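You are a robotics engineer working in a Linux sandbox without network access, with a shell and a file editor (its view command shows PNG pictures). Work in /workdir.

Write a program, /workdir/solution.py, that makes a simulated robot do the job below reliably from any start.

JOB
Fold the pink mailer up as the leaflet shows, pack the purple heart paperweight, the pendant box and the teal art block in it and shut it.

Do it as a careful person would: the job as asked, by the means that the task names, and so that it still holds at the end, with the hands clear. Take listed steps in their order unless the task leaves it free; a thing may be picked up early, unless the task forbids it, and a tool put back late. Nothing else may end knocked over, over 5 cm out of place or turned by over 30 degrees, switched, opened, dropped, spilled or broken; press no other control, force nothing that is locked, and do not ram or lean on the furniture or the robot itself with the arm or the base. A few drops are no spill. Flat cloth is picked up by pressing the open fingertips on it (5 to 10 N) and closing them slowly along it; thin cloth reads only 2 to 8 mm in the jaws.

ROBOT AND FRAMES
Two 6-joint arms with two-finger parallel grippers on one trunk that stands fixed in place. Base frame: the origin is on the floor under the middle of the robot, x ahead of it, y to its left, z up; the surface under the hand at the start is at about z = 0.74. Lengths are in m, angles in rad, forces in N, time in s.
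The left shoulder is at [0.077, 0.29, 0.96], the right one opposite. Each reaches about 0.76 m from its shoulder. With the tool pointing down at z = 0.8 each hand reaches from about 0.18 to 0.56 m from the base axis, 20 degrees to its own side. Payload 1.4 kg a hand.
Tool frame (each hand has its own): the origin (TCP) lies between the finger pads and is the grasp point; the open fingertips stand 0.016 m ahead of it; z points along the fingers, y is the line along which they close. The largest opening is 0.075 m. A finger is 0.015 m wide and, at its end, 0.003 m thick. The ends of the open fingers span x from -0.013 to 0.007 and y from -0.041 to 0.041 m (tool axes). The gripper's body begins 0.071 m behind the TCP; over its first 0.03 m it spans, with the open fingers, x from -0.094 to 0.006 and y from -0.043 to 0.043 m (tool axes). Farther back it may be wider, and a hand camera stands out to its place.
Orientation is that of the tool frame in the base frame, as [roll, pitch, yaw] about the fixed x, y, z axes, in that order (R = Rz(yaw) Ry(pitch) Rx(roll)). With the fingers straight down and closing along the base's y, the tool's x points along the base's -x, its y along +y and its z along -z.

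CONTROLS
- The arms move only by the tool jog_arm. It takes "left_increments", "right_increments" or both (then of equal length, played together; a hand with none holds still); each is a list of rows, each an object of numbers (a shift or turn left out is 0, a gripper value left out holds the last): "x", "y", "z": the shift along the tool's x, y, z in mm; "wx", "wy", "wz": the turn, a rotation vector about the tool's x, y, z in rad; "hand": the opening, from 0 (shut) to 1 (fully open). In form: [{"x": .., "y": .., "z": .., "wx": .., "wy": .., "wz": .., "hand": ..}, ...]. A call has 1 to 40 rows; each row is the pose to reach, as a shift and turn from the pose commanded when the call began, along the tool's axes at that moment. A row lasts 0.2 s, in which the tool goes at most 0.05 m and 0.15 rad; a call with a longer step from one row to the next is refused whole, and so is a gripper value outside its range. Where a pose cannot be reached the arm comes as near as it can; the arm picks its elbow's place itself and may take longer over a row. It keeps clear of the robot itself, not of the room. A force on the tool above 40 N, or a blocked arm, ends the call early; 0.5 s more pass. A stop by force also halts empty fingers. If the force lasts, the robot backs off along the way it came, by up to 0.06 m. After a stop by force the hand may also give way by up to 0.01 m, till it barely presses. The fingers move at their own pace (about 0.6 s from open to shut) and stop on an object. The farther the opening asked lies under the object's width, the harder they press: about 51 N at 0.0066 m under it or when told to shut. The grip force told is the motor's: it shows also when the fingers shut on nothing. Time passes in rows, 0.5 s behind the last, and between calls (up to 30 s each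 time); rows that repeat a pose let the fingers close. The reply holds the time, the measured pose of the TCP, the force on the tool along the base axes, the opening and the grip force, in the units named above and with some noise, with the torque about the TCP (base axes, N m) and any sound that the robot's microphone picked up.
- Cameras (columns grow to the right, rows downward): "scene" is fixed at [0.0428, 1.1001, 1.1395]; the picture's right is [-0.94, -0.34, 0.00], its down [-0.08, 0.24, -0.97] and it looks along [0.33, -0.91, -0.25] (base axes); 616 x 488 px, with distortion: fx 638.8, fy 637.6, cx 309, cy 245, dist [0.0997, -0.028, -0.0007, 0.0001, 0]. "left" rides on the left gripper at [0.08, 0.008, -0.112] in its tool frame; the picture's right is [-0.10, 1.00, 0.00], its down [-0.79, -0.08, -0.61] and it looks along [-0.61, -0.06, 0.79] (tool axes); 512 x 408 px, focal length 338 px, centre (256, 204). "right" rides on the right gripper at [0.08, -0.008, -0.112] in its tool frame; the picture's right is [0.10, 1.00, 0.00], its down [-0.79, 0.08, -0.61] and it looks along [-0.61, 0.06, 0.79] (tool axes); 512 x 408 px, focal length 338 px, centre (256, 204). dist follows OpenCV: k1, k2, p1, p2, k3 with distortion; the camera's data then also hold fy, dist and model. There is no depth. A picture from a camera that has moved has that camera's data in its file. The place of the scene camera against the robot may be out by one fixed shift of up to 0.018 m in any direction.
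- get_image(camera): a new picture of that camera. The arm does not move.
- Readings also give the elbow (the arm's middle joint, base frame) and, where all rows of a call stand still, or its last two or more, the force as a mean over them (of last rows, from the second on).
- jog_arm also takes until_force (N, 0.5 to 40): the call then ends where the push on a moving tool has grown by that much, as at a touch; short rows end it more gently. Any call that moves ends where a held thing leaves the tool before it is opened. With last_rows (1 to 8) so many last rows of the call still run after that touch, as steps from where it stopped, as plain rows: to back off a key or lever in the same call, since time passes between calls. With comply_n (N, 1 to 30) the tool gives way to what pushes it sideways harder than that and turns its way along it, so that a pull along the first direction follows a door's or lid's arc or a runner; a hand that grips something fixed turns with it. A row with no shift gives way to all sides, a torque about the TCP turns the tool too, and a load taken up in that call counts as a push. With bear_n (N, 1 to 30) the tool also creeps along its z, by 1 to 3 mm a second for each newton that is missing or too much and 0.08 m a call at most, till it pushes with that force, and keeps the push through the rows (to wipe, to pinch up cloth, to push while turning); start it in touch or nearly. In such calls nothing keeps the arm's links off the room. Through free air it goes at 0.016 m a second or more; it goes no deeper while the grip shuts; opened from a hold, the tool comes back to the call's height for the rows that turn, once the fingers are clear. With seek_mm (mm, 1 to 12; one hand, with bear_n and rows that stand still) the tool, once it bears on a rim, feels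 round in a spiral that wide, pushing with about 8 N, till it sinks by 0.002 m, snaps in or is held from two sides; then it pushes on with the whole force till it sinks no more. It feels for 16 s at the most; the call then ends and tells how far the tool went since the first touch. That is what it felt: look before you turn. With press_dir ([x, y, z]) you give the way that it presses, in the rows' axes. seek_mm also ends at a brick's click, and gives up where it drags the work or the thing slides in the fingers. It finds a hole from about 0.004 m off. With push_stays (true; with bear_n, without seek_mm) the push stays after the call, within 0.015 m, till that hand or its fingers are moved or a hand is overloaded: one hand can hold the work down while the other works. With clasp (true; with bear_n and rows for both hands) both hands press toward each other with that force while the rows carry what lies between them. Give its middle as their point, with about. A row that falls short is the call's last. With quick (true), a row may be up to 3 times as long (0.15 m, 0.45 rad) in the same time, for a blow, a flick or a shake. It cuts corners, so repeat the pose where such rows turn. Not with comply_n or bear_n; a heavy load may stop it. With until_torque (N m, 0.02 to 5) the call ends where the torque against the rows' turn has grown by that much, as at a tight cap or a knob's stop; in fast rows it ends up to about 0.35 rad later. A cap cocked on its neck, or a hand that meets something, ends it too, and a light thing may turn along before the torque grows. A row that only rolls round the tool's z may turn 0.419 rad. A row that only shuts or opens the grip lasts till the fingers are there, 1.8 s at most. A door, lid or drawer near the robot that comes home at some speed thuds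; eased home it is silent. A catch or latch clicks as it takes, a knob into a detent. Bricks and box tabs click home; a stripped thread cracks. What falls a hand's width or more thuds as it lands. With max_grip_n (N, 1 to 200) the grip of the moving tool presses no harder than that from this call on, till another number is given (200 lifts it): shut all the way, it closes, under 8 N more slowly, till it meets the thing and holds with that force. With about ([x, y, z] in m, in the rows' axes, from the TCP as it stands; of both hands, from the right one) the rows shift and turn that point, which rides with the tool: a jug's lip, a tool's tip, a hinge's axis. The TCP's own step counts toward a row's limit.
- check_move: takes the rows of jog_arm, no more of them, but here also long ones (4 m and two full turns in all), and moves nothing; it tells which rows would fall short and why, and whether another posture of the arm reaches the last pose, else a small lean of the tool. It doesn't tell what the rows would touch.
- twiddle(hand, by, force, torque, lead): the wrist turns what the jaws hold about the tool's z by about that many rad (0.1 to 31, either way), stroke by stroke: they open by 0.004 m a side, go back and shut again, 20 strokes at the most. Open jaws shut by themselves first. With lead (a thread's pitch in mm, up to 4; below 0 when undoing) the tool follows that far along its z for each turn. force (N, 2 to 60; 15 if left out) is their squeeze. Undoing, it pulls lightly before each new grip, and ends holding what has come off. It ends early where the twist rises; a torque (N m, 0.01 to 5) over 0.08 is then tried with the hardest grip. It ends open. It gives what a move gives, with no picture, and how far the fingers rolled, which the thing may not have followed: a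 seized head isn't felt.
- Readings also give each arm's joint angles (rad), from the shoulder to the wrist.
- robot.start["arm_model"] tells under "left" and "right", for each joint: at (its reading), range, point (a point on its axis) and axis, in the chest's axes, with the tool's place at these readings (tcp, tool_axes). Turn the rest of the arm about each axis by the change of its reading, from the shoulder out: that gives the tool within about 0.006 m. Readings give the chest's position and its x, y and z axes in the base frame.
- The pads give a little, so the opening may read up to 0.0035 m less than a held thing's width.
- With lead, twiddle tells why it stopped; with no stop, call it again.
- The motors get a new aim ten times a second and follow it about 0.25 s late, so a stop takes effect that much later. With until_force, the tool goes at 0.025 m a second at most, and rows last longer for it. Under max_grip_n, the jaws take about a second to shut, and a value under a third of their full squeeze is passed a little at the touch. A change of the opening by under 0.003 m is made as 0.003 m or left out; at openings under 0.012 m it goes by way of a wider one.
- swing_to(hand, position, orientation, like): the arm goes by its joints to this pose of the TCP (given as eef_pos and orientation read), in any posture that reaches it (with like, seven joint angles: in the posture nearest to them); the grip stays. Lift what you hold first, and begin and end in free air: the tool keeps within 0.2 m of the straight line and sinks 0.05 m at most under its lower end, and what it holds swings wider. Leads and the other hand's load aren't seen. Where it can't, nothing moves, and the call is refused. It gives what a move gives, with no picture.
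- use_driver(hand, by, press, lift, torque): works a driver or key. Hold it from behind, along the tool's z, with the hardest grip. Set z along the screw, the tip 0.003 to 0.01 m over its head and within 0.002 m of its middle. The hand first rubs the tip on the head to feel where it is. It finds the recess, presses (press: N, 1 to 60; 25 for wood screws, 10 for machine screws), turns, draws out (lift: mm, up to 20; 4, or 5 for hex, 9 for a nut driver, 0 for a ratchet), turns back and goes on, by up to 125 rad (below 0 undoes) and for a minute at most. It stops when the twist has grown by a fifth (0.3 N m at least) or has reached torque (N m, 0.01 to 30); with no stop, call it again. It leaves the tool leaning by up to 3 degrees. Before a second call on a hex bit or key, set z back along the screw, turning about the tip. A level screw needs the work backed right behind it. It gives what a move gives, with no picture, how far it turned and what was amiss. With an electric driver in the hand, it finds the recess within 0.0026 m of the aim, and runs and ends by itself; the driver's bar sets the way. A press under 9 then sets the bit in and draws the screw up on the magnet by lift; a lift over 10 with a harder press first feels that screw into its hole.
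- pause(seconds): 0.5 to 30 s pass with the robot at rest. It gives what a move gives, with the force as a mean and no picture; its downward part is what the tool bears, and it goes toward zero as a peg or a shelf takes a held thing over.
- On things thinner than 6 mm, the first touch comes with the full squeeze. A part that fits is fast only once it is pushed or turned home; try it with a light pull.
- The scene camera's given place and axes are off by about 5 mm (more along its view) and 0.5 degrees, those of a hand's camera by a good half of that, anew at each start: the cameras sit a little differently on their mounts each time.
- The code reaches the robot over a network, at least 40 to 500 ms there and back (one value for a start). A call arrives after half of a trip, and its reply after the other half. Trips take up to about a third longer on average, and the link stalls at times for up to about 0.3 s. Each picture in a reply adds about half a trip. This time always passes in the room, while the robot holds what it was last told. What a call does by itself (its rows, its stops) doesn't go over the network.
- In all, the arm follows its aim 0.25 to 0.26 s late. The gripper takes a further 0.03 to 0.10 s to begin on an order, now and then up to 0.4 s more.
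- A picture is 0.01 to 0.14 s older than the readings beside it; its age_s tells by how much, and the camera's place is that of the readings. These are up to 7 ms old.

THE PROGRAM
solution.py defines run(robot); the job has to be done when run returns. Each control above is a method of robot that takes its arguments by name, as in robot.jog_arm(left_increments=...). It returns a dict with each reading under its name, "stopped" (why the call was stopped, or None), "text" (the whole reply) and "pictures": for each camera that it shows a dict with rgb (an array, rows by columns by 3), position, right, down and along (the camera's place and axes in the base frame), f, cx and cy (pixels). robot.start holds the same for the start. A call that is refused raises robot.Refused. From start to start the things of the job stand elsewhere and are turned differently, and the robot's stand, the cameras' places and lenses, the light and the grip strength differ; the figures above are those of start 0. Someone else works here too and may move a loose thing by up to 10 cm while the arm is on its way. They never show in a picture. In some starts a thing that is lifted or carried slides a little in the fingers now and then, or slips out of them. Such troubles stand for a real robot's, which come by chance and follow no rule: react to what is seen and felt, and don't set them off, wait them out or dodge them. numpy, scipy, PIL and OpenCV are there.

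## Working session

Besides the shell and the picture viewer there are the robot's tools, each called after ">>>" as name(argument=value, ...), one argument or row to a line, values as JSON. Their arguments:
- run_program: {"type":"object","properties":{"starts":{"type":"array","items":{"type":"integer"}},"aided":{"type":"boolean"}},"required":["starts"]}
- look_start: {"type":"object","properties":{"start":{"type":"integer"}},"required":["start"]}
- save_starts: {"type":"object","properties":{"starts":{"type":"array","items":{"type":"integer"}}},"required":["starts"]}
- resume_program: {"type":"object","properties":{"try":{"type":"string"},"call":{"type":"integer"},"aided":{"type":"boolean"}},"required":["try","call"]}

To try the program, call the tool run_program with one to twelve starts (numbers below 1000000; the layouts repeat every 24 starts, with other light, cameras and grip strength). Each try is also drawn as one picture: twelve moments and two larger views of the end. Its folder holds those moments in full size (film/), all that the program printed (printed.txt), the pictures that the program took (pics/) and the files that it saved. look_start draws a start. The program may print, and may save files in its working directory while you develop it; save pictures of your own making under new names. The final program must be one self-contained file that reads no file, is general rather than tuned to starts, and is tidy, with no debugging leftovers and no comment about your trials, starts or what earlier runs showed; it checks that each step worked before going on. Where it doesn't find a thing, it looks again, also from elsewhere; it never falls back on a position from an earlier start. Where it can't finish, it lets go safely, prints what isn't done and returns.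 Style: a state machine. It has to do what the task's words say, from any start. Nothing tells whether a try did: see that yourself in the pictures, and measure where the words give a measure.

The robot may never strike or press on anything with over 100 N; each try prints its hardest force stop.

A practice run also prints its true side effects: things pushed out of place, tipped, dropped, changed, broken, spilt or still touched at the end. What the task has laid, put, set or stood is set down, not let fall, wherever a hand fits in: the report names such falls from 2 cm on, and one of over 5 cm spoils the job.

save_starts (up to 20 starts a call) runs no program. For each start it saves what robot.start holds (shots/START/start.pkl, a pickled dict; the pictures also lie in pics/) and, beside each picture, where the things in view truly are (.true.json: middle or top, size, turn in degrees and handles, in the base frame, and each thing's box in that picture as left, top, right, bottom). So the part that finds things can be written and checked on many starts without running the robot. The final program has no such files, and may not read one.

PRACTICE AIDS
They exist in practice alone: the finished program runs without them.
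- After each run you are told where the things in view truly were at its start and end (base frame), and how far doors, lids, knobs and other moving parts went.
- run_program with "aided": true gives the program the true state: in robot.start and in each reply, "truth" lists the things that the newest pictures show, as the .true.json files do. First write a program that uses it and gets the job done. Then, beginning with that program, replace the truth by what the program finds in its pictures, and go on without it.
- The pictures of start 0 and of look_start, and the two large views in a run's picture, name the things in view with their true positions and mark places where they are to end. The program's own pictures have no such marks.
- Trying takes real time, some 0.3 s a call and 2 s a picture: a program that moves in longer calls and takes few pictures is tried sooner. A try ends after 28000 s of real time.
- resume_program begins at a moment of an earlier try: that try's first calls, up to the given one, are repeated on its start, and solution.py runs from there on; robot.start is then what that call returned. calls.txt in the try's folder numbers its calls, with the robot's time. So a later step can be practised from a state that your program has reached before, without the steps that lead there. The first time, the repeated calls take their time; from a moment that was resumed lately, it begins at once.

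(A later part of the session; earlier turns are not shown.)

```bash
cd /workdir; wc -l s/*.py; cat s/job.py
```

```text
  170 s/arm.py
   88 s/calib.py
  120 s/card.py
  290 s/fold.py
  151 s/hand.py
  146 s/items.py
  148 s/job.py
  112 s/kin.py
   88 s/lid.py
  317 s/pack.py
   36 s/rest.py
  127 s/track.py
  149 s/vision.py
 1942 total


# What a state does, how to tell that it is done, which parts of the mailer it may bend and to which angles it should bring them.
State = namedtuple('State', 'name act done parts hoped tries', defaults=(None, (), {}, 4))
EARS = ('back earL', 'back earR', 'front earL', 'front earR')


class Job:
    """The state machine. After each state both cameras inspect the work, and what they show decides the next state."""

    def __init__(self, robot):
        self.rig, self.mailer, self.items = Rig(robot), Mailer(WORK_PLACE), make_items()
        self.folder, self.packer = Closer(self.rig, self.mailer), Packer(self.rig, self.mailer, self.items)
        self.hands = self.folder.right, self.folder.left
        self.tries, self.clicks_before, self.calibrated, self.failed = Counter(), Counter(), False, False
        self.plan = self.make_plan()

    def make_plan(self):
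        """The steps of the leaflet that are still to do, in their order."""
        folder, left, right = self.folder, self.folder.left, self.folder.right

        def past(crease, angle):
            return lambda: self.mailer.angles[crease] > angle

        def ear(hand, wall):
            name = f'{wall} ear{hand.tag}'
            return State(f'fold the {hand.side} {wall} ear in', lambda: folder.ear(hand, wall), past(name, 72), ('tipped', 'back', 'front') + EARS, {name: 90})

        def side_wall(hand, parts):
            return State(f'roll the {hand.side} side wall over', lambda: self.lock_side(hand), lambda: self.is_locked(hand), parts, rolled(hand.tag))

        def pack(item):
            return State(f'pack the {item.name}', lambda: self.packer.pack(item), lambda: item.packed, tries=14)

        def wing(hand):
            name = 'wing' + hand.tag
            return State(f'fold the {hand.side} wing in', lambda: folder.wing(hand), past(name, 83), ('lid', 'wingR', 'wingL'), {name: 99})

        return [State('stand the front wall up', folder.front_wall, past('front', 74), ('front',), {'front': 84}),
                State('fold the left back ear in', folder.handle, past('back earL', 74), ('back earL', 'back', 'front'), {'back earL': 100}),
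                State('stand the back wall up', folder.raise_back_wall, past('back', 32), ('tipped', 'back earL', 'front'), {'back': 42}),
                ear(right, 'back'), ear(right, 'front'), ear(left, 'front'),
                side_wall(right, ('tipped', 'back', 'sideR', 'front') + EARS), side_wall(left, ('sideL', 'front earL', 'back earL')),
                *map(pack, self.items), wing(right), wing(left),
                State('fold the tuck flap', folder.crease_tuck, past('tuck', 45), ('lid', 'wingR', 'wingL'), {'tuck': 65}),
                State('tuck the lid in', folder.shut, past('lid', 66), ('lid', 'wingR', 'wingL'), {'lid': 88, 'tuck': 90}),
                State('press the lid home', folder.press_lid, self.is_shut, ('lid',), {'lid': 90, 'tuck': 90})]

    def calibrate(self):
        self.mailer.place = Survey(self.rig).run()
        self.calibrated = True

    def lock_side(self, hand):
        if not self.mailer.is_rolled(hand.tag):
            self.clicks_before[hand.tag] = self.rig.clicks
        self.folder.side_wall(hand, self.clicks_before[hand.tag])

    def is_locked(self, hand):
        """A rolled wall is locked once its tab has been heard to click."""
        return self.mailer.is_rolled(hand.tag) and self.rig.clicks > self.clicks_before[hand.tag]

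    def is_shut(self):
        return self.folder.lid_is_home and self.mailer.angles['lid'] > 82 and self.mailer.angles['tuck'] > 70

    def remedies(self):
        """The states that put right what would hinder the next step of the plan, the most urgent first."""
        mailer, packer = self.mailer, self.packer
        if not self.calibrated:
            yield State('find the mailer', self.calibrate, tries=3)
        if mailer.tipped > 10:
            yield State('set the mailer level', self.folder.set_level, None, ('tipped', 'back', 'front', 'sideR') + EARS, tries=5)
        if packer.lost() or not packer.table.any():
            yield State('find the things to pack', packer.search, tries=24)
        for item in self.items:
            if item.on_edge:
                yield State(f'lay the {item.name} flat', partial(packer.lay_flat, item), tries=6)
            name = f'move the {item.name} out of the way'
            if not mailer.is_box and (packer.in_the_way(item) or not self.tries[name] and not packer.packing_move(item)):
                yield State(name, partial(packer.set_aside, item), tries=12)
            name = f'slide the {item.name} clear of the walls'
            if item.crowding.any() and self.tries[name] < 3:
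                yield State(name, partial(packer.slide, item, mailer.frame[:3, :3] @ item.crowding))
        name = 'slide the mailer to the work place'
        astray = np.array([np.linalg.norm(mailer.astray[:2]), abs(mailer.astray[2])])
        if mailer.angles['front'] < 30 and (astray > [.014, 5 * DEG]).any():
            yield State(name, partial(drag, self.rig, mailer), tries=12)
        astray *= 1 + self.tries[self.plan[0].name] * self.failed  # a step that has failed gets a more exact place
        if mailer.angles['front'] > 60 and mailer.angles['lid'] < 12 and (astray > [.025, 9 * DEG]).any() and self.tries[name] < 12:
            yield State(name, self.folder.carry_home, None, self.plan[0].parts, tries=12)

    def next_state(self):
        """Whatever has to be put right first, else the next step of the plan; None when all is done."""
        while self.plan and self.plan[0].done():
            self.plan.pop(0)
        return next(self.remedies(), self.plan[0]) if self.plan else None

    def withdraw(self):
        """Let go of whatever the hands hold, and take them clear of the work."""
        for hand in self.hands:
            with suppress(Failure):
                hand.free()
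        for hand in self.hands:
            with suppress(Failure):
                hand.rise(max(.22 - hand.where()[2], 0))
            with suppress(Failure):
                hand.park()

    def inspect(self, state):
        """Look at the work from both sides, and note where the mailer, its flaps and the things are."""
        for hand in self.hands:
            try:
                hand.rest()
            except Failure:
                self.withdraw()
                for hand in self.hands:
                    hand.swing(inv(self.mailer.frame) @ rest_pose(hand.sign))
        views = [hand.look() for hand in self.hands]
        vars(self.mailer).update(vars(track(views, self.mailer, state.parts, state.hoped)))
        for item in self.items:
            if not item.packed:
                item.find(views, self.mailer, .62)

    def step(self, state):
        self.tries[state.name] += 1
        self.failed = False
        try:
            state.act()
        except Failure as failure:
            self.failed = True
            print(f'Trying to {state.name}: {failure}')
            self.withdraw()
        if self.calibrated:
            self.inspect(state)

    def run(self):
        try:
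            while state := self.next_state():
                if self.tries[state.name] >= state.tries:
                    raise Failure(f'could not {state.name}')
                self.step(state)
            print('The mailer is folded, packed and shut.')
        except Failure as failure:
            self.withdraw()
            print(f'Stopped: {failure}. Not done:', '; '.join(state.name for state in self.plan))


def run(robot):
    Job(robot).run()
```

```bash
cd /workdir; cat s/hand.py s/fold.py
```

```text
UP = np.array([0, 0, 1.])
X, Y = np.eye(3)[:2]
TIP = np.array([.003, 0, .016])
FULL_GAP = .075


def mm(*values):
    return np.array(values, float) / 1000


def shift(vector):
    return pose(p=vector)


def hand_pose(point, pointing, closing, on=TIP):
    """Tool pose whose fingers point and close as given, with the tool's point `on` at `point`."""
    z = unit(pointing)
    y = unit(np.asarray(closing, float) - z * (z @ closing))
    R = np.array([np.cross(y, z), y, z]).T
    return pose(R, np.asarray(point) - R @ on)


def drawn_back(T, distance):
    return T @ shift([0, 0, -distance])


def lean(towards, degrees):
    """The direction that leans from straight down towards a level direction."""
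    return np.cos(degrees * DEG) * -UP + np.sin(degrees * DEG) * unit([*towards[:2], 0])


def sweep(first, last, step):
    return np.linspace(first, last, int(abs(last - first) / step) + 2)


def park_pose(sign):
    return pose(DOWN, [.26, -sign * .36, .98])


def rest_pose(sign):
    """Where a hand waits and looks at the work place."""
    heading = unit([-sign, .8, 0])
    return on_table(*WORK_PLACE) @ hand_pose(mm(sign * 165, -70, 215), lean(heading, 10), np.cross(UP, heading))


class Room:
    frame = np.eye(4)


ROOM = Room()


class Hand:
    """One hand, moved about in the frame of a thing. Its sign is that of the mailer's x on its side."""

    def __init__(self, rig, side, thing):
        self.rig, self.side, self.arm, self.thing = rig, side, rig[side], thing
        self.sign, self.tag = (1, 'R') if side == 'right' else (-1, 'L')

    @property
    def goal(self):
        """The pose to which the hand was last sent."""
        return inv(self.thing.frame) @ self.arm.goal

    def where(self, on=TIP):
        return apply(inv(self.thing.frame) @ self.arm.loaded(), on)

    def rows(self, poses, gaps=None, pushes=(0, 0, 0)):
        """Rows through these poses; the joints are led on by as much as they give under the pushes."""
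        frame, q, rows = self.thing.frame, self.arm.aim_q, []
        hands = np.broadcast_to(self.arm.hand if gaps is None else np.divide(gaps, FULL_GAP), len(poses))
        for T, hand, push in zip(poses, hands, np.broadcast_to(pushes, (len(poses), 3))):
            q, short = self.arm.solve(frame @ T, q)
            if short > .004:
                raise Failure(f'the {self.side} hand cannot reach {np.round((frame @ T)[:3, 3], 3)}')
            rows.append((q + self.arm.give(q, frame[:3, :3] @ push), float(hand), frame @ T))
        return rows

    def follow(self, poses, gaps=None, pushes=(0, 0, 0), **options):
        self.rig.play({self.side: self.rows(poses, gaps, pushes)}, **options)

    def line(self, *goals, speed=.16):
        """Poses, one for each row, along straight lines through the goals."""
        poses = [self.goal]
        for B in goals:
            A = poses[-1]
            seconds = max(np.linalg.norm(B[:3, 3] - A[:3, 3]) / speed, np.linalg.norm(rotvec(A[:3, :3].T @ B[:3, :3])) / .6)
            count = max(1, int(np.ceil(seconds / .2)))
            poses += [blend(A, B, (k + 1) / count) for k in range(count)]
        return poses

    def go(self, *goals, gap=None, speed=.16):
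        self.follow(self.line(*goals, speed=speed), gap)

    def swing(self, T, slack=.004):
        """Go through free air to this pose, or to within `slack` of it."""
        q, short = self.arm.solve(self.thing.frame @ T, self.arm.chain.at)
        if short > slack:
            raise Failure(f'the {self.side} hand cannot reach {np.round((self.thing.frame @ T)[:3, 3], 3)}')
        if np.abs(q - self.arm.aim_q).max() > .005:
            self.rig.swing(self.side, np.clip(q, *(self.arm.chain.range + [.02, -.02]).T))

    def rise(self, by):
        """Go straight up, or as nearly so as the arm can."""
        T = shift(by * UP) @ self.goal
        try:
            self.go(T)
        except Failure:
            self.swing(T, .05)

    def park(self):
        self.swing(inv(self.thing.frame) @ park_pose(self.sign))

    def rest(self):
        self.go(inv(self.thing.frame) @ rest_pose(self.sign), gap=FULL_GAP)

    def look(self):
        return View(self.rig.robot.get_image(camera=self.side)['pictures'][self.side], self.arm)

    def grip(self, gap, force=200):
        self.rig.play({self.side: [(self.arm.aim_q, gap / FULL_GAP, self.arm.goal)] * 2}, max_grip_n=force)

    def bear(self, T, force, aside=(0, 0, 0)):
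        """Bear on what the fingertips touch at T with this force, then push aside as well."""
        push = .7 * force
        self.follow([T] * 4, pushes=np.outer([.2, .6, 1, 1], -push * UP))
        push += np.clip(.7 * (force - self.arm.force[2]), -.4 * force, .4 * force)
        self.follow([T] * 3, pushes=np.outer([.4, .8, 1], aside) - push * UP)

    def pinch(self, T, gap=.035, force=45, approach=.06):
        """Take hold of card at T."""
        self.go(drawn_back(T, approach), gap=gap)
        self.go(T, speed=.09)
        self.grip(0, force)
        if not .0012 < self.arm.gap < .013:
            raise Failure(f'the {self.side} hand did not get hold of the card')

    def let_go(self, gap=.03, back=.06):
        self.grip(gap)
        self.go(drawn_back(self.goal, back))

    def free(self):
        """Stop pushing, wherever the hand is, let go and draw back."""
        here = inv(self.thing.frame) @ self.arm.loaded()
        self.follow([here] * 2)
        if .001 < self.arm.gap < .02:
            self.grip(self.arm.gap + .02)
        if self.where()[2] < .17:
            self.go(drawn_back(here, .07))


def tip_on(name, mailer, x, y, off, angles):
    """The point that lies `off` outside a panel at (x, y) of the flat blank (mm), in the mailer's frame."""
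    return apply(mailer.panel(name, angles), mm(x, y, -off))


class Flap:
    """A flap of the blank that is lifted from the table by the side of the shut fingers at its edge."""

    def __init__(self, hand, crease, inward, length, closing, aside):
        self.hand, self.crease, self.inward, self.length, self.closing, self.aside = hand, crease, inward, length, closing, aside
        self.on = TIP + [0, np.sign(closing @ inward) * .0015, 0]

    def along(self, angle):
        """From the flap's edge to its crease."""
        return self.inward * np.cos(angle * DEG) - UP * np.sin(angle * DEG)

    def edge(self, angle):
        return self.crease - self.length * self.along(angle)

    def pose(self, point, forward, aside):
        return hand_pose(point, forward * self.inward - UP + aside * self.aside, self.closing, self.on)

    def pry(self, preload, top=28):
        """Lift the flat flap a little way by friction, so that it keeps a bend; tell whether the finger kept its edge."""
        def at(angle, outside=0., height=0.):
            return self.pose(self.edge(angle) - outside * self.inward + height * UP, -np.tan((2 + .62 * angle) * DEG), .3)

        hand = self.hand
        hand.go(at(0, .005, .03), at(0, .005, .006), gap=0)
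        hand.follow([at(0, .005, z) for z in (.003, 0, 0)], pushes=np.outer([0, 0, -6], UP))
        height = hand.where(self.on)[2]
        hand.follow([at(0, d, height) for d in (.005, .002, 0, 0, 0)], pushes=np.outer([0, .3, .6, 1, 1], preload * self.inward) - 5 * UP)
        for angles in np.split(np.linspace(0, top, 9)[1:], [5]):
            hand.follow([at(a, 0, height) for a in angles], pushes=[preload * self.along(a) + 1.5 * UP for a in angles])
            kept = (hand.where(self.on) - self.edge(angles[-1])) @ self.inward < .013
            if not kept:
                break
            hand.rig.pause(4)
        hand.go(hand.goal, at(0, .012, .03))
        return kept

    def fold(self, first, top, preload):
        """Fold the flap from where it stands to well past upright, and hold it there till the crease has set."""
        overlap = min(.012, self.edge(first)[2] - .001)

        def at(angle, away=(0, 0, 0)):
            over = np.clip((angle - 80) / 25, 0, 1)
            face = self.edge(angle) + .011 * self.along(angle) + .003 * self.along(angle + 90)
            point = (self.edge(angle) - overlap * UP) * (1 - over) + face * over
            return self.pose(point + away, np.interp(angle, [10, 50, 130], [0, .2, .3]), np.interp(angle, [35, 110], [.3, .85]))

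        def push(angle):
            return preload * np.clip((70 - angle) / 35, 0, 1) * self.along(angle) + (2.5 + 2 * (angle > 135)) * self.along(angle - 90)

        outside = -(.008 + first * .0002) * self.inward
        self.hand.go(at(first, outside + .04 * UP), at(first, outside), gap=0)
        self.hand.follow([at(first, outside / 2)] + [at(first)] * 3, pushes=np.outer([0, .4, .8, 1], preload * self.inward))
        angles = sweep(first, top, 6)[1:]
        self.hand.follow([at(a) for a in angles], pushes=[push(a) for a in angles])
        self.hand.rig.pause(10)
        self.hand.go(*[at(a) for a in sweep(top, 80, 10)], at(80, -.015 * self.inward + .03 * UP))


class Folder:
    """The moves that fold the mailer. One hand always holds it while the other works."""

    def __init__(self, rig, mailer):
        self.rig, self.mailer = rig, mailer
        self.left, self.right = (Hand(rig, side, mailer) for side in SIDES)

    def other(self, hand):
        return self.left if hand is self.right else self.right

    def hold_down(self, x, y, aside, back=0., force=19):
        T = hand_pose(mm(x, y, 3), lean([-1, -back, 0], 42), -Y)
        self.right.go(shift(.03 * UP) @ T, shift(.006 * UP) @ T, shift(.003 * UP) @ T, gap=0)
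        self.right.bear(T, force, aside)

    def leave_floor(self):
        self.right.go(shift(mm(20, 0, 60)) @ self.right.goal, shift(mm(110, -35, 110)) @ self.right.goal)

    def stand_up(self, name, flap, preload):
        first = self.mailer.angles[name]
        if first > 9 or any(flap.pry(preload) for _ in range(3)):
            flap.fold(max(first, 12), 158, .7 * preload)
        self.leave_floor()

    def front_wall(self):
        self.hold_down(12, 26, -5 * Y, .4)
        self.stand_up('front', Flap(self.left, mm(-48, -51.5, 0), Y, .0585, Y, X), 9)

    def handle(self):
        """Stand the left back ear up, as a handle for the back wall."""
        self.hold_down(60, 75, -3 * X)
        self.stand_up('back earL', Flap(self.left, mm(-85, 75, 0), X, .0463, -X, .6 * Y), 7)

    def on_handle(self, back):
        point = tip_on('back earL', self.mailer, -111, 85, -1.5, {'back': back, 'back earL': 90})
        return hand_pose(point, lean(Y, back + self.wrist_lead), -X)

    def turn_back_wall(self, angle, down=6):
        angles = sweep(self.mailer.angles['back'], angle, 5)
        self.left.follow([self.on_handle(a) for a in [*angles, angle]], pushes=-down * UP)
        self.mailer.angles['back'] = angle

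    def hold_back_wall(self):
        """Take the back wall by its ear and turn it as far towards upright as the wrist goes; tell where it will spring back to."""
        first = self.mailer.angles['back']
        self.wrist_lead = max(13 - 1.3 * first, 7 - first, -38)
        self.left.pinch(self.on_handle(first), approach=.035)
        self.turn_back_wall(min(89, 54 - self.wrist_lead))
        return .6 * self.mailer.angles['back'] - 7

    def drop_back_wall(self, angle):
        self.turn_back_wall(angle + 2, 0)
        self.left.let_go(back=.035)
        self.mailer.angles['back'] = angle

    def ratchet(self, angle):
        """Work the back wall up in strokes: each starts from where the last one sprang back to."""
        while self.mailer.angles['back'] < angle:
            sprung = self.hold_back_wall()
            self.rig.pause(7)
            self.drop_back_wall(sprung)

    def raise_back_wall(self):
        self.hold_down(30, 0, (0, 0, 0), force=10)
        self.ratchet(38)
        self.left.free()
        self.leave_floor()

    def set_level(self):
        """Press a mailer that has tipped over backwards down again, by its left flap."""
        def at(tipped):
            return hand_pose(apply(hinge(HALF_Y * Y, -X, tipped * DEG), mm(-130, -25, 3)), lean(X, 15), Y)

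        first = self.mailer.tipped + 8
        self.left.go(shift(.06 * UP) @ at(first), at(first), gap=0)
        self.left.follow([at(a) for a in sweep(first, 0, 2.5)] + [at(0)] * 5)
        self.left.go(shift(.05 * UP) @ at(0), speed=.04)
        self.mailer.tipped = 0.

    def on_front_wall(self, hand, angle):
        pointing = [-hand.sign * np.sin(40 * DEG), np.cos(40 * DEG), 0]
        return self.mailer.panel('front', {'front': angle}) @ hand_pose(mm(hand.sign * 45, -90, 1.5), pointing, -hand.sign * UP)

    def hold_front_wall(self, hand, down=7):
        hand.pinch(self.on_front_wall(hand, self.mailer.angles['front']))
        hand.follow([self.on_front_wall(hand, 90)] * 2, pushes=-down * UP)
        self.mailer.angles['front'] = 90

    def carry_home(self):
        """Take the mailer by its front wall and slide it back to the work place."""
        def awkwardness(hand):
            short = hand.arm.solve(self.mailer.frame @ drawn_back(self.on_front_wall(hand, 90), .06), hand.arm.chain.at)[1]
            return short + .01 * hand.sign * self.mailer.place[1]

        hand = min(self.left, self.right, key=awkwardness)
        self.hold_front_wall(hand, 0)
        hand.go(inv(self.mailer.frame) @ on_table(*WORK_PLACE) @ hand.goal, speed=.05)
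        hand.free()
        self.mailer.place = WORK_PLACE.copy()

    def ear(self, hand, wall, top=172):
        """Fold an ear in with the shut fingers, from outside. The back wall, which nothing holds, sways with the push."""
        name, h = f'{wall} ear{hand.tag}', hand.sign
        heading = [-h, .2, 0]

        def at(angle, away=(0, 0, 0)):
            back = np.interp(angle, [-20, 70, 150, 172], [self.mailer.angles['back'], 75, 60, 38])
            point = tip_on(name, self.mailer, h * 116, 86.5 if wall == 'back' else -86.5, 5.5, {name: angle, 'back': back})
            return hand_pose(point + mm(*away), lean(heading, 38), np.cross(UP, heading))

        self.hold_front_wall(self.other(hand))
        first, wide = min(self.mailer.angles[name] - 28, 55), -14 * (wall == 'front')
        hand.go(at(first, (h * 50, wide - 15, 60)), at(first, (h * 35, wide, 0)), gap=0)
        hand.follow(hand.line(at(first, (0, wide, 0)), at(first)) + [at(a) for a in sweep(first, top, 10)] + [at(top)])
        self.rig.pause(10)
        hand.go(at(120), at(95), at(95, (h * 30, 0, 50)))
        hand.rest()
        self.other(hand).free()

    @contextmanager
    def borne_on(self, hand, x=76, y=-15, gap=.04, tilt=55):
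        """Bear on the top of a side wall meanwhile. Fingertips that slip off it or too far in are set down anew."""
        point = mm(hand.sign * x, y, min(64, 9 + .7 * x))
        for _ in range(3):
            T = hand_pose(point, lean(-hand.sign * X, tilt), -hand.sign * Y)
            hand.go(shift(mm(hand.sign * 50, -20, 70)) @ T, shift(.02 * UP) @ T, gap=gap)
            hand.follow([shift(.008 * UP) @ T, T, T, T], pushes=np.outer([0, 0, 0, -1.5], UP))
            hand.bear(T, 19)
            inward, _, height = hand.where() * [hand.sign, 0, 1]
            if height > .05 and inward > (.08 if x > 80 else .06):
                break
            hand.go(drawn_back(T, .02))
            point += -hand.sign * .003 * X if height < .05 else (height - point[2]) * UP + hand.sign * .001 * X
        else:
            raise Failure(f'the {hand.side} hand finds no hold on the side wall')
        yield
        hand.go(T, shift(mm(hand.sign * 5, 0, 20)) @ T, shift(mm(hand.sign * 50, -20, 70)) @ T)

    def astride(self, hand, z, x=85., y=-12, tilt=27):
        return hand_pose(mm(hand.sign * x, y, z), lean(Y, tilt), -X)

    def on_roll(self, hand, outer, curl, tilt, gap, off):
        """The finger that leads the side flap, `off` outside it near its edge."""
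        h, tag = hand.sign, hand.tag
        point = tip_on('inner' + tag, self.mailer, h * 196.5, -12, off, {'outer' + tag: outer, 'top' + tag: curl / 2, 'inner' + tag: curl / 2})
        turn = rot(Y * h * tilt * DEG)
        return hand_pose(point, turn @ lean(Y, 27), turn @ -X, TIP + [0, h * gap / 2, 0])

    def roll(self, hand):
        """Roll a side wall over the ears. The other hand, which holds the mailer, tips it so that a finger gets under the flap."""
        holder, h = self.other(hand), hand.sign
        held = holder.goal
        tipped = hinge(mm(-h * 88, 0, 0), Y, -h * 7 * DEG) @ held
        under = self.on_roll(hand, 15, 0, 45, 0, 14)
        hand.go(shift(mm(h * 40, 0, 60)) @ under, shift(mm(h * 40, 0, 0)) @ under, gap=0)
        holder.go(tipped, speed=.05)
        hand.go(under, speed=.08)
        holder.follow([blend(tipped, held, .5), held, held], pushes=np.outer([0, -3, -8], UP))
        hand.follow([self.on_roll(hand, a, 0, 45, 0, 2 + 14 * np.tan(max(0, 55 - a) * DEG)) for a in np.linspace(15, 90, 12)])
        curls = np.r_[10:171:10, 175, 175]
        gaps = np.interp(curls, [0, 20, 80, 110, 140, 160, 175], [0, 0, .07, .065, .045, .03, .018])
        with suppress(Slipped):  # the inner wall may snap in ahead of the finger
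            hand.follow([self.on_roll(hand, 90, c, np.interp(c, [0, 100, 130], [45, 8, 0]), g, 1) for c, g in zip(curls, gaps)], gaps)
        self.mailer.angles |= {name + hand.tag: 90 for name in ('outer', 'top', 'inner')}

    def reroll(self, hand):
        """Gather a side wall that has sprung half open between the open fingers."""
        h = hand.sign

        def at(x, z, tilt, gap):
            turn = rot(Y * h * tilt * DEG)
            return hand_pose(mm(h * x, -12, z), turn @ lean(Y, 27), turn @ -X, TIP - [0, h * gap / 2, 0])

        hand.go(at(165, 100, 32, FULL_GAP), at(155, 22, 32, FULL_GAP), gap=FULL_GAP)
        hand.go(at(90, 33, 32, FULL_GAP), speed=.06)
        steps = np.linspace(0, 3, 18)
        gaps = np.interp(steps, [0, 1, 2, 3], [FULL_GAP, .046, .038, .018])
        with suppress(Slipped):
            hand.follow([at(90, np.interp(s, [2, 3], [33, 22]), np.interp(s, [1, 2], [32, 0]), gap) for s, gap in zip(steps, gaps)], gaps)

    def squeeze(self, hand):
        """Squeeze the roll till its tab is over the slot, then hold it lightly."""
        for _ in range(3):
            hand.follow([self.astride(hand, 26, 82)] * 4, 0., max_grip_n=200)
            self.rig.pause(1.5)
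            if hand.arm.gap < .012:
                break
        if not .007 < hand.arm.gap < .012:
            raise Failure('the side wall does not close up')
        for _ in range(4):
            hand.follow([self.astride(hand, 26, 84)] * 3, 0., max_grip_n=6)
            if hand.arm.squeeze < 11:
                return
            if hand.arm.squeeze > 18:
                hand.grip(.013, 6)

    def seat(self, hand, clicks):
        """Stroke the inner wall of the roll down, and press its tab home if that has not yet clicked."""
        for _ in range(3):
            self.squeeze(hand)
            with suppress(Failure):
                hand.follow([self.astride(hand, z, 84) for z in (23, 20, 16, 12, 9, 9)], pushes=-4 * UP, until_force=22)
            if hand.where()[2] < .017 or self.rig.clicks > clicks:
                break
            hand.grip(.013, 6)
        hand.free()
        if self.rig.clicks == clicks:
            with self.borne_on(hand, gap=.02):
                self.rig.pause(1)

    def side_wall(self, hand, clicks):
        if hand is self.right:
            self.ratchet(42)
            self.hold_back_wall()
        else:
            self.right.pinch(self.astride(self.right, 36, y=10, tilt=47))
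        if self.mailer.is_rolled(hand.tag):
            hand.go(drawn_back(self.astride(hand, 26, 82), .07), self.astride(hand, 26, 82), gap=.04)
        elif self.mailer.curl(hand.tag) > 60:
            self.reroll(hand)
        else:
            self.roll(hand)
        self.seat(hand, clicks)
        hand.rest()
        self.other(hand).free()
```

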